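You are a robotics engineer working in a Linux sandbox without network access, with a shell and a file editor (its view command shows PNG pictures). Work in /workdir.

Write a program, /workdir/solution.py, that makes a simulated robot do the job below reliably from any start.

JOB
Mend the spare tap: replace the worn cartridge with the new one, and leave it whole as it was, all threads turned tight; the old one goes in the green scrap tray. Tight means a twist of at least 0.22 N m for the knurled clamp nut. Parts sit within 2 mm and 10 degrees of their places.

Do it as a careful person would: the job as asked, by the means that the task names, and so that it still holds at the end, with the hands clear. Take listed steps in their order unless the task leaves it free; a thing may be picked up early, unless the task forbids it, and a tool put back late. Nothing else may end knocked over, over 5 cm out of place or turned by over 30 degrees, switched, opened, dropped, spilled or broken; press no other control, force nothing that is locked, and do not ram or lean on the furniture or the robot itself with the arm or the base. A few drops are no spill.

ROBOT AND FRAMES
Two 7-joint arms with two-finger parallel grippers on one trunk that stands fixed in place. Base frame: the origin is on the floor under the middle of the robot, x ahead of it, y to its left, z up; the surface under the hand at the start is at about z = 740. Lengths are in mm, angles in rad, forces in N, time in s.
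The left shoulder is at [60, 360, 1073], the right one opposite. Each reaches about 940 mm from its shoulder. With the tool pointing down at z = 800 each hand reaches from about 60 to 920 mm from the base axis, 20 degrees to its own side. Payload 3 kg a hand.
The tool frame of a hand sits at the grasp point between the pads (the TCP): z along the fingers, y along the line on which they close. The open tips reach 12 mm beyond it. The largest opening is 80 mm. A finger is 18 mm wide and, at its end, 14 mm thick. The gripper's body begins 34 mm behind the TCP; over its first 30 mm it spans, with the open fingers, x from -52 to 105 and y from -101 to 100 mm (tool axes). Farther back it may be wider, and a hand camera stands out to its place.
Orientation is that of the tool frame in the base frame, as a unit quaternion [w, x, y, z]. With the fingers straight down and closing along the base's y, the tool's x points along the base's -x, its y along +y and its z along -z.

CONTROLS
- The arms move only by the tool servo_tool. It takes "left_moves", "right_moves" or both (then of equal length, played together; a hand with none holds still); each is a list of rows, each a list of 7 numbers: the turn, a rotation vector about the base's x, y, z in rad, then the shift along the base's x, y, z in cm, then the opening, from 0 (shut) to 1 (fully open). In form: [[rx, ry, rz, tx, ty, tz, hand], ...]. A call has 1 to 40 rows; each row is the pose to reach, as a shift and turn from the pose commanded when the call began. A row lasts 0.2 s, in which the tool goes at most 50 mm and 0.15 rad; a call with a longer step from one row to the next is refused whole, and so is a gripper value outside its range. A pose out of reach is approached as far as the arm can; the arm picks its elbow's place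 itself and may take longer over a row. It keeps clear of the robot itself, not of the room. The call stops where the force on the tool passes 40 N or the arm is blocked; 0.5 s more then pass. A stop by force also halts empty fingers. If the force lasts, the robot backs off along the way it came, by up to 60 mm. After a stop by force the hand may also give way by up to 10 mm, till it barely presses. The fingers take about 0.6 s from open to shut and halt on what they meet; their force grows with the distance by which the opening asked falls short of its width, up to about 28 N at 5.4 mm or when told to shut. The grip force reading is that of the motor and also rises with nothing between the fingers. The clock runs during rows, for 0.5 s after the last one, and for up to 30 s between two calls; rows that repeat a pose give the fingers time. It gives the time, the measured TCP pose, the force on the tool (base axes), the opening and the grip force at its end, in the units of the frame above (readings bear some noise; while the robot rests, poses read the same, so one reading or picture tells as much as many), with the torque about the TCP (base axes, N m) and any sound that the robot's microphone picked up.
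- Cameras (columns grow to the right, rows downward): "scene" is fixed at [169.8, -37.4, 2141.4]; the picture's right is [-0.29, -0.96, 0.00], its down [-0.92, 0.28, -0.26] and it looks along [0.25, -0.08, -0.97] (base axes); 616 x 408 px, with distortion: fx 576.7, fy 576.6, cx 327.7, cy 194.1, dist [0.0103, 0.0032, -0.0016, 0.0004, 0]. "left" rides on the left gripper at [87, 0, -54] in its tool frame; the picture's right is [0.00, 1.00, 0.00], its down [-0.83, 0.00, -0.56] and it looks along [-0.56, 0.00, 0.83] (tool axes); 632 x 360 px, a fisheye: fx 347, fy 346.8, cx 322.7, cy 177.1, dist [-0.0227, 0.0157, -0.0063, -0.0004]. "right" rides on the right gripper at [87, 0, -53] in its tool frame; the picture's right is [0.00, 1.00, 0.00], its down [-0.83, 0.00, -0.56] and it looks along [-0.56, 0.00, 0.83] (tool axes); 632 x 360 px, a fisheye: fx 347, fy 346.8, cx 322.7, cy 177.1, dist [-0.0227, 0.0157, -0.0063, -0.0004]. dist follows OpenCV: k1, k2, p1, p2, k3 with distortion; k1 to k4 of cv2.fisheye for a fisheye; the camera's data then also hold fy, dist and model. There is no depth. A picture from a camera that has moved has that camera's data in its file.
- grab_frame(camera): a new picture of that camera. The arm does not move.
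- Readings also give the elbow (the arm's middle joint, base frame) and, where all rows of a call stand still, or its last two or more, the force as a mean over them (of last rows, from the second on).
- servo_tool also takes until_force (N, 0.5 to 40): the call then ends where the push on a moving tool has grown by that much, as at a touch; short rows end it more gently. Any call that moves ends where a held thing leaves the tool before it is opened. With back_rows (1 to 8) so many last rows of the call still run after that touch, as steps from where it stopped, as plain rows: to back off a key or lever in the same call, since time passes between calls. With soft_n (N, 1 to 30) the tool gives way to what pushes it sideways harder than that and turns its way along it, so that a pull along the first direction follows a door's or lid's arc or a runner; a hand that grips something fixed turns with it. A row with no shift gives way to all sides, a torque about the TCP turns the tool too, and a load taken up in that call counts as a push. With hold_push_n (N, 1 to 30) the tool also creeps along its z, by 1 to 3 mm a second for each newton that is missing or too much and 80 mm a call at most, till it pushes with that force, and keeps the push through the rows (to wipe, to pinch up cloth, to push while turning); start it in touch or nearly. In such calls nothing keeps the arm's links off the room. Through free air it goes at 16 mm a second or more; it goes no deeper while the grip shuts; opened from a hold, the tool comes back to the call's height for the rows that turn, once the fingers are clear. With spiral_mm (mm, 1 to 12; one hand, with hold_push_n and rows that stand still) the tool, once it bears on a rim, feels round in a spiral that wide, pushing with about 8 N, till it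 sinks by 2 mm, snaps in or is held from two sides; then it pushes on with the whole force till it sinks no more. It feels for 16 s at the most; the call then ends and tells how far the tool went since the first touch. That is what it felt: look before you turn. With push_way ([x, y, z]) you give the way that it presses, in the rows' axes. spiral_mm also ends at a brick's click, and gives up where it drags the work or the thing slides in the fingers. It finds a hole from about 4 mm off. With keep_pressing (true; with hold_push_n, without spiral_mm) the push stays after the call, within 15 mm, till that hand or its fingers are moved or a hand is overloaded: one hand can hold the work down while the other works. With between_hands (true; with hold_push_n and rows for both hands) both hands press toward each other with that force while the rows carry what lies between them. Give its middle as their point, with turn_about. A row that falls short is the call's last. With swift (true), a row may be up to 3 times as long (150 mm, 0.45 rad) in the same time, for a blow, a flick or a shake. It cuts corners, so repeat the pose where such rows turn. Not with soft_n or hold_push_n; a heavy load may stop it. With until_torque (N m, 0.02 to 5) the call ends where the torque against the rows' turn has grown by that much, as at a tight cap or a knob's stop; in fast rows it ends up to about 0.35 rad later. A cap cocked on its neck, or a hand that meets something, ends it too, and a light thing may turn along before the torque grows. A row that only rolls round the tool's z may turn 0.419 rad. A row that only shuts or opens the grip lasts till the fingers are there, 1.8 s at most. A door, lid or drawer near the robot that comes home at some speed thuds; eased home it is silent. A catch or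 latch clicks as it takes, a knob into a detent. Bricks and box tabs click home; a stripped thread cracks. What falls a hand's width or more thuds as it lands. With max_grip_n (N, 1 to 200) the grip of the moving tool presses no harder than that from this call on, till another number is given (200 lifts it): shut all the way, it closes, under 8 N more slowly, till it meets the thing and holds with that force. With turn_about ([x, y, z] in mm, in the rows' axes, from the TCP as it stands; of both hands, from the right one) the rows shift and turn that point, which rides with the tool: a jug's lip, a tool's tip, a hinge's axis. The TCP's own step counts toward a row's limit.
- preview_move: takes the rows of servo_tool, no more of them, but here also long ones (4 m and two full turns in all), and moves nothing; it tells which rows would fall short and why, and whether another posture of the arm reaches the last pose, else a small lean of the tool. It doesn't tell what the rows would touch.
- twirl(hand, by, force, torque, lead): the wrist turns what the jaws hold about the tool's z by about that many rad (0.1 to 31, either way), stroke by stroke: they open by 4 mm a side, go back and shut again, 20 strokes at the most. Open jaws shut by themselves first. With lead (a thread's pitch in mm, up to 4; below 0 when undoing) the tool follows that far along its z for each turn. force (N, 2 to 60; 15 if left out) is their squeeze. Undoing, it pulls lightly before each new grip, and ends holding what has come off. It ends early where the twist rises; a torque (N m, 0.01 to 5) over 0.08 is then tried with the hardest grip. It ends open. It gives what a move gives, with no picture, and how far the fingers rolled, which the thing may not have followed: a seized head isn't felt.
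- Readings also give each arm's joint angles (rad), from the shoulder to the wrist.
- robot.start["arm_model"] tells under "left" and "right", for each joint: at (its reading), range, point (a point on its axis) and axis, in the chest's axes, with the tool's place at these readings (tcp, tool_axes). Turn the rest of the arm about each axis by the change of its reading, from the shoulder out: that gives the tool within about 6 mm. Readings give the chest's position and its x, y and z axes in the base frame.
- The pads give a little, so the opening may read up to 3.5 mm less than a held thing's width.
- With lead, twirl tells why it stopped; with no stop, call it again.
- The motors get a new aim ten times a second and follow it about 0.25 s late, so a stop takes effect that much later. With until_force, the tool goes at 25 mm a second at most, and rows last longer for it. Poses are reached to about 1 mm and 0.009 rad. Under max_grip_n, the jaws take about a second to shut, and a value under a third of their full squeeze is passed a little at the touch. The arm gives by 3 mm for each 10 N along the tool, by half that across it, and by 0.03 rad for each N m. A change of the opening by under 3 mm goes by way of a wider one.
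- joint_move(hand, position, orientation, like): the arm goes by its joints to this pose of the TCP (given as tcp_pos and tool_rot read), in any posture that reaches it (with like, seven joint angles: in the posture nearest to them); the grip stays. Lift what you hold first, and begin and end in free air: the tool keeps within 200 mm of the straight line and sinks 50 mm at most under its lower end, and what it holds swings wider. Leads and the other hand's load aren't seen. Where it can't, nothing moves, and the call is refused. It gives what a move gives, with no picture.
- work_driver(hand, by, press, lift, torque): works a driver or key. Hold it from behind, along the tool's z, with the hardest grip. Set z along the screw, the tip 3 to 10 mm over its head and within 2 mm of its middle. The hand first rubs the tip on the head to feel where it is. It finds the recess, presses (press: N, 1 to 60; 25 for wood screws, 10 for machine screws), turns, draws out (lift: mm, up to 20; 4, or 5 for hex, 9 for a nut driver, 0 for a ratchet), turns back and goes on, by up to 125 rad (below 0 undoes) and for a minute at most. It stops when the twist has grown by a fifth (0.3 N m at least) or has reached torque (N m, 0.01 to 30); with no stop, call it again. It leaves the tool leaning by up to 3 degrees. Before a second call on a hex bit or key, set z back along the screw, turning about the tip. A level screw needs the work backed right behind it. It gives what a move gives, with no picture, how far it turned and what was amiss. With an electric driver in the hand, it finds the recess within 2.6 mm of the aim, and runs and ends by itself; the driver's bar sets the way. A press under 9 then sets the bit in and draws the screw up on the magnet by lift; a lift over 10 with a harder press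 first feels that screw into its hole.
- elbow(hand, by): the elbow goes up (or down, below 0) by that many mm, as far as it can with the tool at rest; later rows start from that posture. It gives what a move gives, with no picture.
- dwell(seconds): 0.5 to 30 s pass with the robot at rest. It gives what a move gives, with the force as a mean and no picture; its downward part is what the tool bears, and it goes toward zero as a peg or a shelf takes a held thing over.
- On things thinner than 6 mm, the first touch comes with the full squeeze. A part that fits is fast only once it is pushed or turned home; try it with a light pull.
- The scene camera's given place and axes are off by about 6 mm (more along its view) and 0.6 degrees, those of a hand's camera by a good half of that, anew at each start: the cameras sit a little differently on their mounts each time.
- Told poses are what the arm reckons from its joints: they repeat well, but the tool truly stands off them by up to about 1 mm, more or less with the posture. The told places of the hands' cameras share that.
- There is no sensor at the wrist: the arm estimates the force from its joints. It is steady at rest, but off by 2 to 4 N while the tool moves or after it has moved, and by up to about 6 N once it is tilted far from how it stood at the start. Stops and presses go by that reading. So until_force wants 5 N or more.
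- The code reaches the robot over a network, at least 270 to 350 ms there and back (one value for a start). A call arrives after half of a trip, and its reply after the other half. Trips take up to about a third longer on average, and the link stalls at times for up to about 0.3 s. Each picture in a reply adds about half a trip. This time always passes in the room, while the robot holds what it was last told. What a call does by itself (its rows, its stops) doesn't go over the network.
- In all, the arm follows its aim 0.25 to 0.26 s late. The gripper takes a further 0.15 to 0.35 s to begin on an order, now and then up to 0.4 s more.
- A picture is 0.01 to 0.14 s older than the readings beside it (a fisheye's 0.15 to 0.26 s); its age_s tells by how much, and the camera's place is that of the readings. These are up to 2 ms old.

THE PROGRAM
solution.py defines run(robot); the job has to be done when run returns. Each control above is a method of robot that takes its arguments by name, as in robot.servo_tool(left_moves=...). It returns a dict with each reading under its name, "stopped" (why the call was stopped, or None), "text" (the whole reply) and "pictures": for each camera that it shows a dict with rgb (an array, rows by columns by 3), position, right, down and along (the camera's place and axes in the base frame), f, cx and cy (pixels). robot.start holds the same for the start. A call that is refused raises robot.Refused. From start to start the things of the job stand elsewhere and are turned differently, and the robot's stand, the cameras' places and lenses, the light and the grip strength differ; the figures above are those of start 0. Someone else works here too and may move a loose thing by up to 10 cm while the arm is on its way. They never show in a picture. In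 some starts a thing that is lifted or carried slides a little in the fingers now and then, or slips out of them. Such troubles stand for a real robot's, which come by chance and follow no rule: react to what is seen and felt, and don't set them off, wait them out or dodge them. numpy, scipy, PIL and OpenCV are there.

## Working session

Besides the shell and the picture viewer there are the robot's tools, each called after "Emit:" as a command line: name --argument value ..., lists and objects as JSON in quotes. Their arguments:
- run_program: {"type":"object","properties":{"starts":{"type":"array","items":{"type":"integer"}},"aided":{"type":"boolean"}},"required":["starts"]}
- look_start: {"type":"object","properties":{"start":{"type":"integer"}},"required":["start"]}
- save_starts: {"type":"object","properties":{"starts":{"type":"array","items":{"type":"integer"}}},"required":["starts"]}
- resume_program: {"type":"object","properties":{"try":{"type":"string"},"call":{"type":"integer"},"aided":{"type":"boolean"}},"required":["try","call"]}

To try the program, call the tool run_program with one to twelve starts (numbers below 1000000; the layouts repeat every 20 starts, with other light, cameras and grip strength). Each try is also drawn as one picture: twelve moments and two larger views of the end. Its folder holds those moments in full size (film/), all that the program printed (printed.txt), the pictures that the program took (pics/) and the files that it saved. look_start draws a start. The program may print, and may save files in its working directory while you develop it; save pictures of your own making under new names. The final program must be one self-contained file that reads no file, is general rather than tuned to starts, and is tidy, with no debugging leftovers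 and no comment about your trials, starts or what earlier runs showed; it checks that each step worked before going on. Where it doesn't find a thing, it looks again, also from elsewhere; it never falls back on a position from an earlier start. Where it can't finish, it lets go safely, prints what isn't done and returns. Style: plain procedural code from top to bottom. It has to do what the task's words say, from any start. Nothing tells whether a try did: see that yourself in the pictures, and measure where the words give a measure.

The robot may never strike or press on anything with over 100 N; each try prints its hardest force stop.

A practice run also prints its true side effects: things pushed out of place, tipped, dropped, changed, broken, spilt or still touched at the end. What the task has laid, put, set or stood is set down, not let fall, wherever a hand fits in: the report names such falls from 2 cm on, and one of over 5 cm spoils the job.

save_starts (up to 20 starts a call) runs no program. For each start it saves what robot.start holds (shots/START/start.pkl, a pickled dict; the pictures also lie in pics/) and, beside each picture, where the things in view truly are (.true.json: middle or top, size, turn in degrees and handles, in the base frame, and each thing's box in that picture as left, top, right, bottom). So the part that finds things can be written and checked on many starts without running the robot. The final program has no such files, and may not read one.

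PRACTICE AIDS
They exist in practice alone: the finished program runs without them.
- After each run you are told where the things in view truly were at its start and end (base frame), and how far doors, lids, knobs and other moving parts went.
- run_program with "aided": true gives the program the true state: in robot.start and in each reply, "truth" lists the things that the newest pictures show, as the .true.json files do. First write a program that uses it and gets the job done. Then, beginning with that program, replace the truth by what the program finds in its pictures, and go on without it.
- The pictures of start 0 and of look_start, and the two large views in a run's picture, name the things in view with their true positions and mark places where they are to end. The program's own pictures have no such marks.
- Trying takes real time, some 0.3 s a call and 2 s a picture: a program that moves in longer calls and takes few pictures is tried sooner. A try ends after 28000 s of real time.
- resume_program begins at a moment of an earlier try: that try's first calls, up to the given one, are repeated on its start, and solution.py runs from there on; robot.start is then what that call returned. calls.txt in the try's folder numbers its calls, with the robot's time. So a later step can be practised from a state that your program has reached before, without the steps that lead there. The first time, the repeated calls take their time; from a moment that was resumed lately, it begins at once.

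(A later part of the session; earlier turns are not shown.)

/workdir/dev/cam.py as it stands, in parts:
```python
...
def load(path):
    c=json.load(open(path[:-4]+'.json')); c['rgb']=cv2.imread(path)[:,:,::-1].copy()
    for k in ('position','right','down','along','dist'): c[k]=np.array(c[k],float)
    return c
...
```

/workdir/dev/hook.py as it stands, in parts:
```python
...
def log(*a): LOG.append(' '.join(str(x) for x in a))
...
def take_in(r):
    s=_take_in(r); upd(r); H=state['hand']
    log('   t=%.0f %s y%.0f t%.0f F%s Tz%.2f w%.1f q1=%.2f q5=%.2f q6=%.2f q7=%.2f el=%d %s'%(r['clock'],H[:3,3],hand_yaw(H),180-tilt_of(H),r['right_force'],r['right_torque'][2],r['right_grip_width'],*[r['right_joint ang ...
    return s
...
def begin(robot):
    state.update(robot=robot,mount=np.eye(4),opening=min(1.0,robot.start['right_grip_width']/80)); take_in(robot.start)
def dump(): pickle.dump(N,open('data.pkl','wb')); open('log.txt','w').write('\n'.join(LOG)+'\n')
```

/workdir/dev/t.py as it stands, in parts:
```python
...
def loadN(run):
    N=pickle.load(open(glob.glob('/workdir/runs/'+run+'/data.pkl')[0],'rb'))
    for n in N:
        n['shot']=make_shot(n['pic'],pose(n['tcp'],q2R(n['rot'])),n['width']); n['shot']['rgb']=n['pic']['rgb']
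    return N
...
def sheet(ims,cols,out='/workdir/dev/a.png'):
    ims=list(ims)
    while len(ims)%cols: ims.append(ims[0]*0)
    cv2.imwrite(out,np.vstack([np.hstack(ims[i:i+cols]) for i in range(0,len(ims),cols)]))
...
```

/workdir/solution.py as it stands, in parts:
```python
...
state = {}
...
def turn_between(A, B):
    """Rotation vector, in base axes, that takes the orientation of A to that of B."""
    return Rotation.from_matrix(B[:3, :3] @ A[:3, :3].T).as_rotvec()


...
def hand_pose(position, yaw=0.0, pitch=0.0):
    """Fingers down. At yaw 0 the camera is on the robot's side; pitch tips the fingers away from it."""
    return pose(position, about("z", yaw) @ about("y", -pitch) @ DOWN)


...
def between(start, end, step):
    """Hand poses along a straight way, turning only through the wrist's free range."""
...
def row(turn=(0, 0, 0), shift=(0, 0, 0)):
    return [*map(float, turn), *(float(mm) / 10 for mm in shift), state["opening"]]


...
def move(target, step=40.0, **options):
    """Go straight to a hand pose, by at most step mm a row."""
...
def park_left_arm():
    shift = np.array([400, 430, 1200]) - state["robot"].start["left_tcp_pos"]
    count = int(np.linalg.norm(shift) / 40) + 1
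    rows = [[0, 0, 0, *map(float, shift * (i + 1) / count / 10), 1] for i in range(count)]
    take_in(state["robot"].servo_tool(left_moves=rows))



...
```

```bash
cd /workdir; cat dev/lib0.py dev/a1.py; cat dev/log.sh; ls runs/010_start2; head -c 2500 runs/010_start2/calls.txt
```

```text
import numpy as np, cv2
from scipy.spatial.transform import Rotation as Rot

DOWN = np.diag([-1.0, 1.0, -1.0])
S = {}

def quat2R(q):
    return Rot.from_quat([q[1], q[2], q[3], q[0]]).as_matrix()
def R2quat(R):
    q = Rot.from_matrix(R).as_quat(); return [float(q[3]), float(q[0]), float(q[1]), float(q[2])]
def ori(yaw=0.0, pitch=0.0, roll=0.0):
    """degrees. pitch>0 tips the fingers forward (away from the camera side)"""
    return Rot.from_euler('z', yaw, degrees=True).as_matrix() @ Rot.from_euler('x', roll, degrees=True).as_matrix() @ Rot.from_euler('y', -pitch, degrees=True).as_matrix() @ DOWN
def init(robot):
    S['robot'] = robot; S['last'] = robot.start
    for h in ('left', 'right'):
        S[h] = dict(p=np.array(robot.start[h + '_tcp_pos'], float), R=quat2R(robot.start[h + '_tool_rot']), g=min(1.0, robot.start[h + '_grip_width'] / 80))
def sync(h, r=None):
    r = r or S['last']
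    S[h]['p'] = np.array(r[h + '_tcp_pos'], float); S[h]['R'] = quat2R(r[h + '_tool_rot'])
def show(tag, r, h='right'):
    R = quat2R(r[h + '_tool_rot'])
    e = Rot.from_matrix(R @ DOWN.T).as_euler('ZXY', degrees=True)
    print('%-14s t=%.1f p=%s ypr=%s F=%s T=%s w=%.1f gf=%.1f q7=%.2f el=%d stop=%s' % (tag, r['clock'], np.round(r[h + '_tcp_pos'], 1), np.round(e, 1), r[h + '_force'], r[h + '_torque'], r[h + '_grip_width'], r[h + '_grasp_force'], r[h + '_joint angles'][6], r[h + '_elbow'][1], r['stopped']), r.get('sound', ''))
def go(h, p=None, R=None, g=None, step=40.0, astep=0.14, hold=1, tag='go', **kw):
    s = S[h]
    p = s['p'] if p is None else np.array(p, float); R = s['R'] if R is None else R
    g = s['g'] if g is None else g
    while True:
        d = p - s['p']; rv = Rot.from_matrix(R @ s['R'].T).as_rotvec()
        n = max(1, int(np.ceil(max(np.linalg.norm(d) / step, np.linalg.norm(rv) / astep))))
        m = min(n, 40 - hold)
        rows = [[*map(float, rv * (i + 1) / n), *map(float, d * (i + 1) / n / 10), float(g)] for i in range(m)]
        if m == n: rows += [rows[-1]] * hold
        r = S['robot'].servo_tool(**{h + '_moves': rows}, **kw); S['last'] = r
        s['g'] = g
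        s['p'] = s['p'] + d * m / n; s['R'] = Rot.from_rotvec(rv * m / n).as_matrix() @ s['R']
        if r['stopped']:
            sync(h, r); break
        if m == n: break
    show(tag, r, h)
    return r
def cam_pose(h, c, R):
    """TCP position that puts the camera at c"""
    return np.array(c, float) - R @ np.array([87, 0, -54.0])
def look_at(h, target, dist, yaw=0, pitch=0, **kw):
    R = ori(yaw, pitch)
    c = np.array(target, float) - dist * (R @ np.array([-0.56, 0, 0.83]))
    return go(h, cam_pose(h, c, R), R, **kw)
def snap(h):
    r = S['robot'].grab_frame(camera=h)
    return r
def truth(r, names=('tap','cartridge','ring','nut','dome','tray')):
    for t in r.get('truth', []):
        if any(n in t['name'] for n in names) and 'leaflet' not in t['name'] and 'hub' not in t['name']:
            print('   ', {k: v for k, v in t.items() if k != 'box'})
def snapt(h='right'):
    r = snap(h); truth(r); return r
def grip(h, g, tag='grip', **kw):
    return go(h, g=g, hold=2, tag=tag, **kw)
from scipy.optimize import least_squares
def fk(q):
    m = S['robot'].start['arm_model']['right']; r = S['robot'].start
    R = np.eye(3); t = np.zeros(3); el = None
    for i in range(7):
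        a = np.array(m['axis'][i]); p = np.array(m['point'][i])
        if i == 3: el = R @ p + t
        Q = Rot.from_rotvec(a / np.linalg.norm(a) * (q[i] - m['at'][i])).as_matrix()
        t = R @ (p - Q @ p) + t; R = R @ Q
    C = np.array(r['chest axes']).T; c = np.array(r['chest position'])
    return C @ (R @ m['tcp'] + t) + c, C @ R @ np.array(m['tool_axes']).T, C @ el + c
def posture(p, R, ey):
    q0 = np.array(S['last']['right_joint angles'])
    def res(q):
        a, B, e = fk(q)
        return np.r_[a - p, 300 * Rot.from_matrix(B @ R.T).as_rotvec(), 0.3 * (e[1] - ey), 0.3 * (q - q0)]
    return least_squares(res, q0).x
def tuck(ey=-290, tol=30):
    s = S['right']
    if abs(S['last']['right_elbow'][1] - ey) < tol: return
    q = posture(s['p'], s['R'], ey)
    print('tuck from', S['last']['right_elbow'], S['last']['right_joint angles'], 'to', np.round(q, 2))
    r = S['robot'].joint_move(hand='right', position=[float(a) for a in s['p']], orientation=R2quat(s['R']), like=[float(a) for a in q])
    S['last'] = r; show('tuck', r); print('   ', r['right_joint angles'])
import json
NAMES=dict(lever='spare tap lever',dome='brass dome',nut='knurled clamp nut',ring='thrust ring',old='worn cartridge',new='new cartridge',tray='green scrap tray',body='spare tap body')
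KN={}
def upd(r):
    for t in r.get('truth',[]):
        for k,n in NAMES.items():
            if t['name']==n and 'centre' in t: KN[k]=t
def st(k):
    t=KN[k]; return '%s %s yaw %d tilt %d'%(k,t['centre'],t['yaw'],t['tilt'])
_go=go
HELD=[None]
def go(*a,**k):
    r=_go(*a,**k); upd(r)
    if HELD[0] and HELD[0] in KN:
        t=KN[HELD[0]]; R=quat2R(r['right_tool_rot'])
        print('      inhand',HELD[0],np.round(R.T@(np.array(t['centre'])-r['right_tcp_pos']),1),'yaw',t['yaw'],'tilt',t['tilt'])
    return r
def see():
    import pickle
    r=snap('right'); upd(r); L=S['last']; N.append(dict(tag=TAG[0],held=HELD[0],truth=dict(KN),tcp=L['right_tcp_pos'],rot=L['right_tool_rot'],width=L['right_grip_width'],pic=r['pictures']['right']))
    return r
N=[];TAG=['']
h='right'
def xy(k):
    t=KN[k]; p=np.array(t['centre'][:2]+[0.0])
    if k=='lever':
        a=np.radians(t['yaw']+90); p=p+33.5*np.array([np.cos(a),np.sin(a),0])
    return p
def take(k,z,g,yaw=0):
    TAG[0]='take '+k
    p=xy(k)
    go(h,[*S[h]['p'][:2],990]); go(h,p+[0,0,990],ori(yaw),g=g); tuck(); see(); print(st(k))
    if np.linalg.norm(xy(k)-p)>3: print('MOVED',k,p,xy(k))
    p=xy(k)
    go(h,p+[0,0,z+50]); see()
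    if np.linalg.norm(xy(k)-p)>3: print('MOVED2',k,p,xy(k))
    p=xy(k)
    go(h,p+[0,0,z],step=15); r=grip(h,0); HELD[0]=k
    return r
def lift():
    go(h,S[h]['p']+[0,0,30],step=6); go(h,[*S[h]['p'][:2],990],step=35); see()
def put(k,p,z,g,yaw=0):
    TAG[0]='put '+k
    go(h,[p[0],p[1],990],ori(yaw),step=35); tuck(); go(h,[p[0],p[1],z+8],step=35)
    go(h,[p[0],p[1],z-6],step=1.5,until_force=5); HELD[0]=None
    grip(h,g); go(h,[p[0],p[1],z+80]); see(); print(st(k))
def fit(k,T,z,g,yaw=0,top=990,rel=True):
    TAG[0]='fit '+k
    go(h,T+[0,0,top],ori(yaw),step=35); tuck()
    d=T-xy(k); print('corr',d)
    if np.linalg.norm(d)<1.5: d*=0
    assert np.linalg.norm(d)<15
    go(h,T+d+[0,0,z+{'new':40,'ring':22,'nut':20,'dome':40,'lever':22}[k]],step=15); see()
    r=go(h,T+d+[0,0,z-5],step=2,until_force=6); print(st(k))
    if r['right_tcp_pos'][2]>z+2:
        r=S['robot'].servo_tool(right_moves=[[0,0,0,0,0,0,0]]*5,hold_push_n=8,spiral_mm=4); S['last']=r; upd(r); sync(h); show('spiral',r); print(r['text'][-400:]); print(st(k))
    see()
    if rel:
        HELD[0]=None; grip(h,g); go(h,S[h]['p']+[0,0,60],step=20); see(); print(st(k))
def tw(**k):
    r=S['robot'].twirl(hand=h,**k); S['last']=r; upd(r); sync(h); show('twirl',r); print(r['text'].split('chest axes')[-1][50:]); print(st('nut')); return r
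def turn_to(yaw):
    q=S['last']['right_joint angles'][6]
    if q<-1.5: go(h,R=ori(160)); go(h,R=ori(80))
    go(h,R=ori(yaw))
def run(robot):
    import pickle
    try: job(robot)
    finally: pickle.dump(N,open('data.pkl','wb'))
def job(robot):
    init(robot); upd(robot.start)
    go('left',[400,450,1147])
    go(h,[450,-250,1120],ori(0,-15)); tuck(); see()
    go(h,[600,-50,1120],ori(0,-34)); see()
    T=xy('dome')
    TAG[0]='calib'
    go(h,T+[0,0,990],ori(0)); tuck()
    for yaw,z in ((-70,945),(60,990),(170,945),(90,945)):
        go(h,T+[0,0,z],ori(yaw),astep=0.4 if z==S[h]['p'][2] else 0.14); see()
    go(h,T+[0,0,990],ori(0))
    take('lever',903,0.6); lift(); put('lever',T+[90,-200,0],753,0.6)
    take('dome',875,1); lift(); put('dome',T+[-105,-120,0],768,1)
    go(h,[*S[h]['p'][:2],990]); go(h,T+[0,0,960],g=0.8); tuck(-260,10); see(); go(h,T+[0,0,875.5],step=20)
    for i in range(4):
        r=tw(by=-25,force=28,lead=-1.5)
        if r['stopped']: break
    S[h]['g']=0; HELD[0]='nut'; lift(); turn_to(0); put('nut',T+[-105,-205,0],765,0.85)
    take('ring',877,0.6); lift(); put('ring',T+[-62,-162,0],754,0.55)
    take('old',897,0.4); lift(); p=xy('tray'); go(h,p+[0,0,990]); see()
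    if np.linalg.norm(xy('tray')-p)>3: print('MOVED tray',p,xy('tray'))
    put('old',xy('tray'),812,0.4)
    y=(KN['new']['yaw']+90+45)%90-45; fin=0 if abs((KN['new']['yaw']+90-y+45)%180-45)<1 else 90
    take('new',808,0.4,y); lift(); fit('new',T,897,0.4,fin)
    take('ring',754,0.55); lift(); fit('ring',T,877,0.6)
    take('nut',765,0.85); lift(); fit('nut',T,881,0.85,rel=False); HELD[0]=None
    for i in range(4):
        r=tw(by=25,force=20,lead=1.5,torque=0.35)
        if r['stopped']: break
    S[h]['g']=0.9; go(h,S[h]['p']+[0,0,80]); turn_to(0); see(); print(st('nut'))
    take('dome',768,1); lift(); fit('dome',T,875,1)
    take('lever',753.4,0.6); lift(); fit('lever',T,903,0.6)
    go(h,T+[-50,0,1100]); see()
    for k in KN: print(st(k))
#!/bin/bash
grep -v "^left\|^chest\|^right\|^0\]\]\|^stops so\|^hardest" $1/printed.txt | sed 's/ T=\[[^]]*\]//; s/stop=None//; s/the force on the tool changed.*/TOUCH/; s/; the commanded.*//; s/ (right hand)//; s/  */ /g' | cut -c1-170
calls.txt
data.pkl
film
film.png
pics
printed.txt
solution.py
1 2.9 s servo_tool
2 4.5 s servo_tool
3 6.4 s joint_move
4 6.7 s grab_frame
5 9.3 s servo_tool
6 9.6 s grab_frame
7 12.0 s servo_tool
8 14.5 s joint_move
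9 17.3 s servo_tool
10 17.6 s grab_frame
11 22.2 s servo_tool
12 22.5 s grab_frame
13 26.5 s servo_tool
14 26.8 s grab_frame
15 28.8 s servo_tool
16 29.1 s grab_frame
17 32.6 s servo_tool
18 33.8 s servo_tool
19 35.4 s servo_tool
20 37.0 s joint_move
21 37.3 s grab_frame
22 38.7 s servo_tool
23 39.0 s grab_frame
24 41.0 s servo_tool
25 42.8 s servo_tool
26 44.8 s servo_tool
27 46.2 s servo_tool
28 46.5 s grab_frame
29 49.2 s servo_tool
30 51.7 s servo_tool
31 54.0 s servo_tool
32 55.8 s servo_tool
33 57.2 s servo_tool
34 57.5 s grab_frame
35 59.5 s servo_tool
36 61.7 s servo_tool
37 63.2 s joint_move
38 63.5 s grab_frame
39 65.1 s servo_tool
40 65.4 s grab_frame
41 67.3 s servo_tool
42 69.2 s servo_tool
43 71.2 s servo_tool
44 72.8 s servo_tool
45 73.1 s grab_frame
46 75.4 s servo_tool
47 76.8 s joint_move
48 79.3 s servo_tool
49 81.8 s servo_tool
50 83.6 s servo_tool
51 85.0 s servo_tool
52 85.3 s grab_frame
53 87.3 s servo_tool
54 89.4 s servo_tool
55 94.1 s joint_move
56 94.4 s grab_frame
57 96.5 s servo_tool
58 158.8 s twirl
59 221.1 s twirl
60 223.2 s servo_tool
61 224.8 s servo_tool
62 225.1 s grab_frame
63 227.7 s servo_tool
64 230.8 s servo_tool
65 233.8 s servo_tool
66 236.2 s servo_tool
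67 237.8 s joint_move
68 240.2 s servo_tool
69 242.4 s servo_tool
70 244.3 s servo_tool
71 245.7 s servo_tool
72 246.0 s grab_frame
73 248.0 s servo_tool
74 250.2 s servo_tool
75 252.3 s joint_move
76 252.7 s grab_frame
77 254.3 s servo_tool
78 254.6 s grab_frame
79 256.6 s servo_tool
80 258.4 s servo_tool
81 260.4 s servo_tool
82 262.0 s servo_tool
83 262.6 s grab_frame
84 264.7 s servo_tool
85 267.2 s servo_tool
86 269.9 s servo_tool
87 271.5 s servo_tool
88 272.5 s servo_tool
89 272.8 s grab_frame
90 275.2 s servo_tool
91 277.3 s servo_tool
92 278.6 s joint_move
93 279.0 s grab_frame
94 280.5 s servo_tool
95 280.8 s grab_frame
96 282.8 s servo_tool
97 284.6 s servo_tool
98 286.7 s servo_tool
99 288.1 s servo_tool
100 288.4 s grab_frame
101 290.7 s servo_tool
102 291.1 s grab_frame
103 292.4 s servo_tool
104 294.3 s joint_move
105 296.3 s servo_tool
106 298.8 s servo_tool
107 300.6 s servo_tool
108 302.3 s servo_tool
109 302.6 s grab_frame
110 304.3 s servo_tool
111 306.3 s servo_tool
112 307.8 s joint_move
113 308.1 s grab_frame
114 310.1 s servo_tool
115 310.5 s grab_frame
116 312.4 s servo_tool
117 314.2 s s
```

View /workdir/start0/pics/000_scene.png

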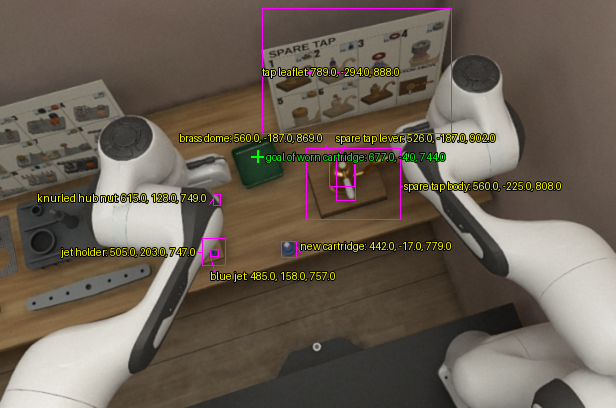

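```bash
cd /workdir; bash dev/log.sh runs/010_start2 | grep -v "^tuck\|^ \[" | sed -n '1,400p' | grep -n -i "twirl\|spiral\|TOUCH\|rolled\|twist" | cut -c1-260 | head -50; tail -c 1500 runs/010_start2/printed.txt
```

```text
24:go t=54.0 p=[ 649.9 -436.7 754.7] ypr=[-0.1 0. 0. ] F=[1.7, -1.5, 1.7] w=25.5 gf=35.2 q7=-0.74 el=-231 stop=stopped in row 7: TOUCH
43:go t=81.8 p=[ 455.1 -357. 768.1] ypr=[-0.1 0. 0. ] F=[-0.2, -0.5, 1.7] w=56.6 gf=35.0 q7=0.50 el=-416 stop=stopped in row 8: TOUCH
51:twirl t=158.8 p=[ 559.7 -237. 879.7] ypr=[-1.597e+02 1.000e-01 1.000e-01] F=[-0.3, -0.5, -1.1] w=74.1 gf=0.0 q7=-3.21 el=-334 
52:fingers rolled: -12.933
55:twirl t=221.1 p=[ 559.3 -236.9 885.7] ypr=[-1.497e+02 0.000e+00 1.000e-01] F=[-0.8, -0.8, -2.5] w=49.0 gf=27.4 q7=-3.31 el=-355 stop=it has come off its thread and is sti
56:fingers rolled: -12.741
74:go t=242.4 p=[ 455. -442.1 766.3] ypr=[-0. 0. 0.1] F=[0.9, 1.0, 0.8] w=49.0 gf=34.5 q7=0.22 el=-447 stop=stopped in row 7: TOUCH
114:go t=298.8 p=[514.8 -72.1 811.3] ypr=[ 0.2 0.1 -0.1] F=[-0.8, -0.2, 1.8] w=9.5 gf=35.2 q7=0.15 el=-171 stop=stopped in row 8: TOUCH
134:go t=332.8 p=[ 560.2 -236.8 896.9] ypr=[90.2 0.2 -0. ] F=[-0.5, 1.4, -0.1] w=9.5 gf=35.0 q7=-1.71 el=-225 stop=stopped in row 22: TOUCH
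155:go t=365.1 p=[ 560.3 -237.2 876.8] ypr=[-0. 0. 0.] F=[-1.3, -0.5, 2.1] w=33.1 gf=34.8 q7=-0.19 el=-211 stop=stopped in row 14: TOUCH
176:go t=396.5 p=[ 560.1 -237.2 879.8] ypr=[ 0.1 -0.2 0. ] F=[-1.5, -0.3, 1.3] w=49.0 gf=35.5 q7=-0.18 el=-213 stop=stopped in row 12: TOUCH
179:twirl t=465.7 p=[ 560.2 -236.6 876.4] ypr=[-131. -0. 0.5] F=[-1.3, -0.1, -0.3] w=74.5 gf=0.0 q7=1.78 el=-93 
180:fingers rolled: 17.977
183:twirl t=492.5 p=[ 559.5 -237.2 875.9] ypr=[39.2 -0. -0.4] F=[0.1, -0.1, 0.8] w=74.1 gf=0.1 q7=-0.96 el=-186 stop=the twist at the wrist rose to the torque asked for 
184:fingers rolled: 0.733
186:stopped: the twist at the wrist rose to the torque asked for
206:go t=524.9 p=[ 560. -236.8 875.2] ypr=[ 0.1 -0.1 -0.1] F=[0.1, -1.6, -0.7] w=56.6 gf=34.4 q7=-0.19 el=-212 stop=stopped in row 22: TOUCH
227:go t=554.2 p=[ 560.3 -237. 905.2] ypr=[ 0.1 -0.1 0. ] F=[0.5, -1.5, 2.5] w=25.1 gf=35.0 q7=-0.12 el=-228 stop=stopped in row 12: TOUCH
230:spiral t=560.0 p=[ 559.9 -237.4 905.2] ypr=[-0.2 0.1 -0.2] F=[0.1, 1.6, 0.1] w=25.1 gf=35.0 q7=-0.13 el=-227 stop=stopped in row 5: it sank and bears again, or is held fr
232:the right tool went since the first touch: [-0.4, -0.4, 0.1]
0.1 -0.2] F=[0.1, 1.6, 0.1] T=[0.06, -0.13, -0.08] w=25.1 gf=35.0 q7=-0.13 el=-227 stop=stopped in row 5 (right hand): it sank and bears again, or is held from two sides; the commanded pose is now the measured one 
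low a turn about the tool's z of: [2.618, -3.84]
the right tool went since the first touch: [-0.4, -0.4, 0.1]
chest position: [-0.2, 0.1, 1073.0]
chest axes: [[1.0, 0.0, 0.0], [0.0, 1.0, 0.0], [0.0, 0.0, 1.0]]
hardest press of base, trunk or arm so far: 34 N
stops so far: 3
stopped in row 5 (right hand): it sank and bears again, or is held from two sides; the commanded pose is now the measured one
lever [526.0, -237.0, 903.0] yaw -90 tilt 0
grip           t=562.3 p=[ 559.9 -237.4  905.2] ypr=[-0.3  0.1 -0.2] F=[-0.3, 0.2, 0.0] T=[0.0, -0.14, -0.1] w=47.9 gf=0.0 q7=-0.13 el=-227 stop=None 
go             t=563.9 p=[ 559.7 -237.6  965.2] ypr=[-0.3  0.1 -0.3] F=[-0.8, -2.3, -0.3] T=[0.23, -0.21, -0.21] w=47.9 gf=0.1 q7=0.01 el=-264 stop=None 
lever [526.0, -237.0, 902.0] yaw -90 tilt 3
go             t=566.3 p=[ 509.9 -236.4 1100.1] ypr=[-0.3  0.1 -0.3] F=[1.6, -1.9, -0.7] T=[0.12, 0.03, -0.23] w=47.9 gf=0.0 q7=-0.09 el=-227 stop=None 
new [560.0, -237.0, 868.0] yaw 90 tilt 0
lever [526.0, -237.0, 902.0] yaw -90 tilt 3
dome [560.0, -237.0, 869.0] yaw -90 tilt 0
body [560.0, -275.0, 808.0] yaw -90 tilt 0
tray [515.0, -72.0, 754.0] yaw -90 tilt 0
old [515.0, -72.0, 783.0] yaw -90 tilt 0
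nut [560.0, -237.0, 863.0] yaw 79 tilt 0
ring [560.0, -237.0, 867.0] yaw -91 tilt 0
```

```bash
cd /workdir; python3 - <<'E'
import json,glob
for s in range(20):
    d={}
    for f in glob.glob(f'shots/{s}/pics/*.true.json'):
        j=json.load(open(f))
        for t in (j if isinstance(j,list) else j.get('things',[])):
            if 'centre' in t: d[t['name']]=t
    def g(n): 
        t=d.get(n); return (t['centre'][:2],t['yaw']) if t else None
    print(s,'dome',g('brass dome'),'new',g('new cartridge'),'tray',g('green scrap tray'),'leaf',g('tap leaflet'))
E
```

```text
0 dome ([560.0, -187.0], -90.0) new ([442.0, -17.0], 126.0) tray None leaf ([789.0, -294.0], -93.0)
1 dome ([510.0, -187.0], -90.0) new ([402.0, -197.0], 8.0) tray ([465.0, -22.0], -90.0) leaf None
2 dome ([560.0, -237.0], -90.0) new ([635.0, -75.0], -35.0) tray None leaf None
3 dome ([610.0, -187.0], -90.0) new ([763.0, -110.0], 158.0) tray ([697.0, 42.0], -179.0) leaf ([885.0, -309.0], -90.0)
4 dome ([560.0, -187.0], -90.0) new ([663.0, 62.0], -9.0) tray ([515.0, -22.0], -90.0) leaf ([800.0, -101.0], -97.0)
5 dome ([460.0, -187.0], -90.0) new ([520.0, -38.0], 151.0) tray ([415.0, -22.0], -90.0) leaf ([669.0, -189.0], -87.0)
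6 dome ([560.0, -187.0], -90.0) new ([693.0, -38.0], -121.0) tray ([515.0, -22.0], -90.0) leaf None
7 dome ([510.0, -187.0], -90.0) new ([411.0, -82.0], 1.0) tray ([555.0, 39.0], -179.0) leaf ([725.0, -103.0], -101.0)
8 dome ([460.0, -187.0], -90.0) new ([559.0, 41.0], -13.0) tray ([415.0, -22.0], -90.0) leaf ([675.0, -239.0], -79.0)
9 dome ([560.0, -187.0], -90.0) new ([618.0, -60.0], 76.0) tray ([515.0, -22.0], -90.0) leaf None
10 dome ([460.0, -187.0], -90.0) new ([602.0, -148.0], 116.0) tray ([437.0, -18.0], 2.0) leaf ([729.0, -211.0], -87.0)
11 dome ([560.0, -187.0], -90.0) new ([663.0, -28.0], 104.0) tray None leaf None
12 dome ([510.0, -187.0], -90.0) new ([649.0, -181.0], -128.0) tray ([465.0, -22.0], -90.0) leaf ([770.0, -285.0], -93.0)
13 dome ([560.0, -187.0], -90.0) new ([695.0, 30.0], -115.0) tray ([515.0, -22.0], -90.0) leaf None
14 dome ([510.0, -187.0], -90.0) new ([589.0, 31.0], 37.0) tray None leaf ([718.0, -266.0], -80.0)
15 dome ([610.0, -187.0], -90.0) new ([505.0, -156.0], -176.0) tray ([692.0, -25.0], -28.0) leaf None
16 dome ([510.0, -287.0], -90.0) new ([634.0, -100.0], 77.0) tray ([465.0, -122.0], -90.0) leaf ([731.0, -355.0], -104.0)
17 dome ([460.0, -187.0], -90.0) new ([598.0, -86.0], -100.0) tray ([415.0, -22.0], -90.0) leaf ([710.0, -227.0], -89.0)
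18 dome ([460.0, -187.0], -90.0) new ([577.0, 7.0], -108.0) tray None leaf ([652.0, -273.0], -101.0)
19 dome ([560.0, -187.0], -90.0) new ([633.0, -34.0], 88.0) tray ([515.0, -22.0], -90.0) leaf ([725.0, -305.0], -95.0)
```

```bash
cd /workdir; grep -l "elbow(" dev/*.py; grep -h "elbow(" dev/e*.py | head; cat > dev/t6.py <<'E'
exec(open('/workdir/dev/t.py').read())
import pickle
M=pickle.load(open('/workdir/dev/mounts.pkl','rb')); print(type(M), list(M)[:20] if isinstance(M,dict) else len(M))
N=loadN('010_start2')
for i,n in enumerate(N): print(i,n['tag'],n['held'],np.round(n['tcp']),round(n['width']),end=' | ')
E
python3 dev/t6.py
```

```text
<class 'dict'> ['012_start20', '012_start21', '012_start22', '012_start23', '012_start24', '012_start25', '012_start26', '012_start27', '012_start28', '012_start29', '010_start1', '010_start2', '010_start3', '010_start16']
0  None [ 450. -250. 1120.] 80 | 1  None [ 600.  -50. 1120.] 80 | 2 calib None [ 560. -237.  945.] 80 | 3 calib None [ 560. -237.  990.] 80 | 4 calib None [ 560. -237.  945.] 80 | 5 calib None [ 560. -238.  945.] 80 | 6 take lever None [ 560. -236.  990.] 48 | 7 take lever None [ 559. -237.  953.] 48 | 8 take lever lever [ 559. -237.  990.] 26 | 9 put lever None [ 650. -437.  832.] 48 | 10 take dome None [ 560. -237.  990.] 80 | 11 take dome None [ 560. -237.  925.] 80 | 12 take dome dome [ 560. -237.  990.] 57 | 13 put dome None [ 455. -357.  848.] 80 | 14 put dome None [ 560. -237.  960.] 64 | 15 put dome nut [ 559. -237.  991.] 49 | 16 put nut None [ 455. -441.  845.] 68 | 17 take ring None [ 560. -237.  990.] 48 | 18 take ring None [ 560. -237.  927.] 48 | 19 take ring ring [ 560. -237.  990.] 33 | 20 put ring None [ 499. -399.  761.] 44 | 21 take old None [ 560. -236.  990.] 32 | 22 take old None [ 560. -237.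  947.] 32 | 23 take old old [ 560. -237.  990.] 10 | 24 take old old [515. -72. 990.] 10 | 25 put old None [515. -72. 892.] 32 | 26 take new None [635. -75. 990.] 32 | 27 take new None [635. -75. 858.] 32 | 28 take new new [634. -75. 990.] 10 | 29 fit new new [ 560. -237.  936.] 10 | 30 fit new new [ 560. -237.  897.] 10 | 31 fit new None [ 560. -237.  957.] 32 | 32 take ring None [ 499. -401.  990.] 44 | 33 take ring None [ 499. -401.  804.] 44 | 34 take ring ring [ 499. -400.  990.] 33 | 35 fit ring ring [ 560. -237.  899.] 33 | 36 fit ring ring [ 560. -237.  877.] 33 | 37 fit ring None [ 560. -238.  936.] 48 | 38 take nut None [ 455. -442.  990.] 68 | 39 take nut None [ 455. -442.  815.] 68 | 40 take nut nut [ 455. -442.  990.] 49 | 41 fit nut nut [ 560. -237.  901.] 49 | 42 fit nut nut [ 560. -237.  880.] 49 | 43 fit nut None [ 560. -237.  956.] 72 | 44 take dome None [ 455. -357.  990.] 80 | 45 take dome None [ 456. -357.  818.] 80 | 46 take dome dome [ 455. -357.  989.] 57 | 47 fit dome dome [ 559. -237.  914.] 57 | 48 fit dome dome [ 560. -237.  875.] 57 | 49 fit dome None [ 560. -238.  936.] 80 | 50 take lever None [ 650. -437.  990.] 48 | 51 take lever None [ 650. -436.  804.] 48 | 52 take lever lever [ 650. -436.  990.] 25 | 53 fit lever lever [ 560. -237.  925.] 25 | 54 fit lever lever [ 560. -237.  905.] 25 | 55 fit lever None [ 560. -238.  965.] 48 | 56 fit lever None [ 510. -236. 1100.] 48 | 
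```

```bash
cd /workdir; cat > dev/t6.py <<'E'
exec(open('/workdir/dev/t.py').read())
N=loadN('010_start2')
ims=[]
for i in (21,22,23,26,27,28,29,30,25):
    im=N[i]['pic']['rgb'][::-1,::-1,::-1]
    im=cv2.resize(im[0:360,166:466],None,fx=1.3,fy=1.3,interpolation=cv2.INTER_CUBIC).copy()
    cv2.putText(im,str(i),(5,20),0,0.7,(0,255,255),2); ims.append(im)
sheet(ims,5)
E
python3 dev/t6.py
```

```text
(no output)
```

View /workdir/dev/a.png

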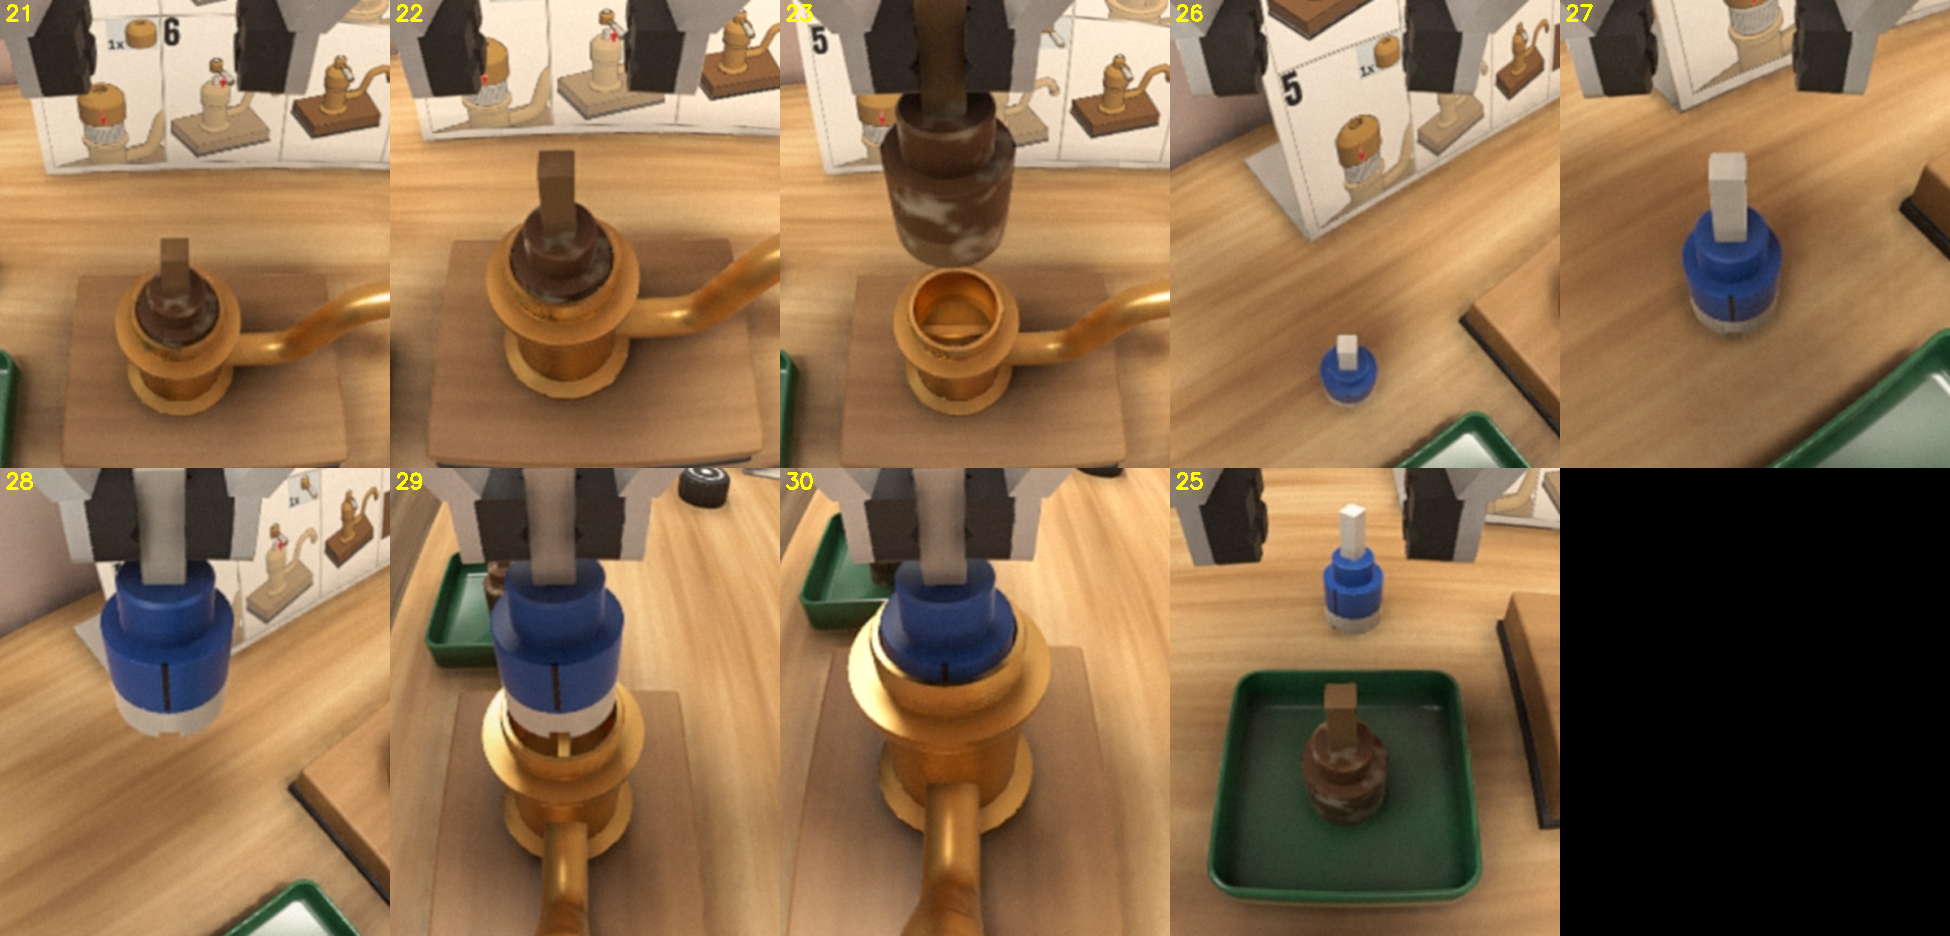

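```bash
cd /workdir; for s in 20 21 25 23; do grep -v shot runs/012_start$s/log.txt | sed 's/F\[[^]]*\] Tz[^ ]* //' | cut -c1-120; echo; done
cat > dev/c2.py <<'E'
def run(robot):
    begin(robot)
    try:
        park_left_arm()
        def el(by):
            r=robot.elbow(hand='right',by=by); take_in(r); log('elbow',by,r['right_elbow'],r['text'].split('chest axes')[-1][60:260].replace('\n',' | '))
        move(hand_pose((450,-270,1120),0,-15)); el(150)
        move(hand_pose((560,-187,1000),0)); el(150)
        move(hand_pose((560,-187,1000),130)); el(150)
        move(hand_pose((560,-187,1000),-50)); 
        move(hand_pose((560,-187,1000),130)); 
        move(hand_pose((500,-390,1000),90)); el(150)
        move(hand_pose((500,-390,850),90)); el(150)
        move(hand_pose((500,-390,1000),0)); el(150)
        move(hand_pose((500,-390,850),0)); el(150)
        move(hand_pose((500,-390,1000),0)); 
        move(hand_pose((520,-100,1020),0)); 
        for p in ((450,-350),(450,-50),(600,-350),(600,-50)):
            line=[]
            for yaw in range(-90,211,30):
                s=''
                for pitch in (-50,-35,30):
                    start=state['hand']; way=between(start,hand_pose((*p,900),yaw,pitch),80)[::-2][::-1]+[hand_pose((*p,765),yaw,pitch)]
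                    # unwrapped
                    rows=[row(turn_between(start,h),h[:3,3]-start[:3,3]) for h in way]
                    try: q=robot.preview_move(right_moves=rows); s+='Y' if 'every row' in q['text'] else '.'
                    except Exception as e: s+='E'; log(str(e)[:200])
                line.append('%d:%s'%(yaw,s))
            log(p,' '.join(line))
        move(hand_pose((520,-100,1020),90)); el(150)
        move(hand_pose((520,-100,1020),90,-50)); el(150)
        move(hand_pose((520,-100,1020),90,30)); el(150)
    finally: dump()
E
cat src/*.py dev/hook.py dev/c2.py > solution.py
```

```text
grep: runs/012_start20/log.txt: No such file or directory
grep: runs/012_start21/log.txt: No such file or directory
grep: runs/012_start25/log.txt: No such file or directory
grep: runs/012_start23/log.txt: No such file or directory
```

Emit:
run_program --starts '[20]' --aided true

```text
start 20: the program ran to its end; ended at 109 s after 159 calls; force stops 0; side effects: none; picture: runs/013_start20/film.png
truly, at the start (base frame, mm): new cartridge middle [442.0, -17.0, 779.0], turned 126.0 degrees; spare tap lever middle [526.0, -187.0, 902.0], turned -90.0 degrees; brass dome middle [560.0, -187.0, 869.0], turned -90.0 degrees; green scrap tray top [677.0, -4.0, 744.0], turned 94.0 degrees; tap leaflet middle [789.0, -294.0, 888.0], turned -93.0 degrees; blue jet middle [525.0, 158.0, 757.0], turned -90.0 degrees; blue jet middle [485.0, 158.0, 757.0], turned -90.0 degrees; white jet middle [525.0, 203.0, 757.0], turned -90.0 degrees; white jet middle [485.0, 203.0, 757.0], turned -90.0 degrees; spare tap body middle [560.0, -225.0, 808.0], turned -90.0 degrees; knurled hub nut middle [615.0, 128.0, 749.0], turned -90.0 degrees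; jet holder middle [505.0, 203.0, 747.0], turned -90.0 degrees; white jet middle [525.0, 248.0, 757.0], turned -90.0 degrees; white jet middle [485.0, 248.0, 757.0], turned -90.0 degrees; salt strainer middle [615.0, 198.0, 756.0], turned -90.0 degrees; salt cap middle [705.0, 178.0, 756.0], turned -90.0 degrees
truly, at the end (base frame, mm): new cartridge middle [442.0, -17.0, 779.0], turned 126.0 degrees; spare tap lever middle [526.0, -187.0, 902.0], turned -90.0 degrees; brass dome middle [560.0, -187.0, 869.0], turned -90.0 degrees; green scrap tray top [677.0, -4.0, 744.0], turned 94.0 degrees; spare tap body middle [560.0, -225.0, 808.0], turned -90.0 degrees; green scrap tray middle [677.0, -4.0, 754.0], turned 94.0 degrees; tap leaflet middle [789.0, -294.0, 888.0], turned -93.0 degrees; knurled hub nut middle [615.0, 128.0, 749.0], turned -90.0 degrees; blue jet middle [525.0, 158.0, 757.0], turned -90.0 degrees; blue jet middle [485.0, 158.0, 757.0], turned -90.0 degrees; white jet middle [525.0, 203.0, 757.0], turned -90.0 degrees; white jet middle [485.0, 203.0, 757.0], turned -90.0 degrees; jet holder middle [505.0, 203.0, 747.0], turned -90.0 degrees; salt strainer middle [615.0, 198.0, 756.0], turned -90.0 degrees; salt cap middle [705.0, 178.0, 756.0], turned -90.0 degrees; white jet middle [525.0, 248.0, 757.0], turned -90.0 degrees
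```

```bash
cd /workdir; ls runs/013_start20; sed 's/F\[[^]]*\] Tz[^ ]* //; s/w80.0 //' runs/013_start20/log.txt | cut -c1-230
```

```text
calls.txt
data.pkl
film
film.png
log.txt
pics
printed.txt
solution.py
   t=0 [ 555.  -350.7 1156.1] y0 t0 w80.1 q1=0.04 q5=-0.00 q6=1.27 q7=0.02 el=-360  
   t=2 [ 555.2 -350.9 1155.9] y0 t0 w80.1 q1=0.04 q5=-0.00 q6=1.27 q7=0.02 el=-360  
   t=4 [ 449.4 -269.8 1120.1] y0 t15 w80.1 q1=0.11 q5=0.07 q6=1.47 q7=0.17 el=-356  
   t=6 [ 449.8 -269.9 1120. ] y0 t15 w80.1 q1=0.11 q5=0.07 q6=1.48 q7=0.17 el=-355  
elbow 150 [38.0, -355.9, 1398.9] 
   t=8 [ 560.2 -186.9  999.5] y-0 t0 w80.1 q1=0.16 q5=-0.00 q6=0.89 q7=0.34 el=-330  
   t=9 [ 560.  -186.7  999.9] y0 t0 w80.1 q1=0.16 q5=-0.01 q6=0.88 q7=0.34 el=-331  
elbow 150 [146.9, -331.0, 1386.0] 
   t=13 [ 559.9 -186.6 1000.2] y130 t0 w80.1 q1=0.13 q5=-0.01 q6=0.89 q7=-1.93 el=-332  
   t=14 [ 559.9 -186.6 1000.2] y130 t0 w80.1 q1=0.13 q5=-0.01 q6=0.89 q7=-1.93 el=-332  
elbow 150 [148.1, -332.0, 1386.0] 
   t=20 [ 560.2 -187.3 1000.1] y-34 t0 w80.1 q1=0.17 q5=-0.01 q6=0.89 q7=0.93 el=-331  
   t=21 [ 559.8 -187.1  999.9] y-50 t0 w80.1 q1=0.17 q5=-0.00 q6=0.88 q7=1.21 el=-332  
   t=26 [ 560.3 -187.3 1000. ] y114 t0 w80.1 q1=0.13 q5=-0.01 q6=0.88 q7=-1.66 el=-332  
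   t=28 [ 559.7 -187.   999.9] y130 t0 w80.1 q1=0.13 q5=-0.01 q6=0.89 q7=-1.93 el=-331  
   t=30 [ 499.9 -389.5 1000.6] y90 t0 w80.1 q1=-0.08 q5=0.00 q6=0.84 q7=-1.63 el=-359  
   t=31 [ 500.  -389.4 1000.6] y90 t0 w80.1 q1=-0.08 q5=0.00 q6=0.85 q7=-1.63 el=-359  
elbow 150 [70.0, -359.9, 1399.1] 
   t=33 [ 500.2 -390.4  849.4] y90 t0 w80.1 q1=-0.07 q5=-0.01 q6=0.41 q7=-1.63 el=-369  
   t=34 [ 500.3 -390.3  849.4] y90 t0 w80.1 q1=-0.07 q5=-0.01 q6=0.41 q7=-1.63 el=-369  
elbow 150 [183.1, -369.1, 1374.9] 
   t=38 [ 499.6 -390.3 1000.2] y0 t0 w80.1 q1=-0.11 q5=0.01 q6=0.84 q7=-0.08 el=-357  
   t=39 [ 499.5 -390.2 1000.1] y0 t0 w80.1 q1=-0.11 q5=0.01 q6=0.84 q7=-0.08 el=-357  
elbow 150 [69.2, -357.0, 1399.0] 
   t=41 [ 500.  -389.8  850.3] y-0 t0 w80.1 q1=-0.11 q5=-0.01 q6=0.42 q7=-0.05 el=-370  
   t=42 [ 500.1 -389.7  850.4] y-0 t0 w80.1 q1=-0.11 q5=-0.01 q6=0.42 q7=-0.05 el=-369  
elbow 150 [183.1, -369.9, 1376.2] 
   t=44 [ 499.8 -390.  1000. ] y0 t0 w80.1 q1=-0.11 q5=0.02 q6=0.84 q7=-0.08 el=-358  
   t=47 [ 520.9  -99.9 1019.6] y0 t0 w80.1 q1=0.15 q5=-0.00 q6=0.94 q7=0.51 el=-319  
(450, -350) -90:YYY -60:YYY -30:YYY 0:YYY 30:YYY 60:YYY 90:YYY 120:YYY 150:YYY 180:.YY 210:.Y.
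(450, -50) -90:YYY -60:YYY -30:YYY 0:YYY 30:YYY 60:YYY 90:YYY 120:YYY 150:YYY 180:YYY 210:YY.
(600, -350) -90:YYY -60:YYY -30:YYY 0:YYY 30:YYY 60:YYY 90:YYY 120:YYY 150:YYY 180:YYY 210:.Y.
(600, -50) -90:YYY -60:YYY -30:YYY 0:YYY 30:.YY 60:YYY 90:YYY 120:YYY 150:YYY 180:YYY 210:Y..
   t=100 [ 519.6 -100.1 1020. ] y90 t0 w80.1 q1=0.15 q5=0.00 q6=0.93 q7=-1.05 el=-319  
   t=101 [ 519.6 -100.1 1020. ] y90 t0 w80.1 q1=0.15 q5=0.00 q6=0.93 q7=-1.05 el=-319  
elbow 150 [131.1, -319.0, 1389.0] 
   t=103 [ 519.9  -99.8 1020.1] y90 t50 w80.1 q1=0.40 q5=-0.69 q6=1.73 q7=-0.60 el=-259  
   t=105 [ 519.9  -99.8 1020.1] y90 t50 w80.1 q1=0.40 q5=-0.69 q6=1.73 q7=-0.60 el=-259  
elbow 150 [218.0, -259.1, 1340.1] 
   t=108 [ 520.3 -100.3 1020.2] y90 t30 w80.1 q1=0.12 q5=0.74 q6=0.78 q7=-1.68 el=-329  
   t=109 [ 520.2 -100.1 1020.1] y90 t30 w80.1 q1=0.12 q5=0.74 q6=0.78 q7=-1.68 el=-329  
elbow 150 [115.8, -329.0, 1393.0] 
```

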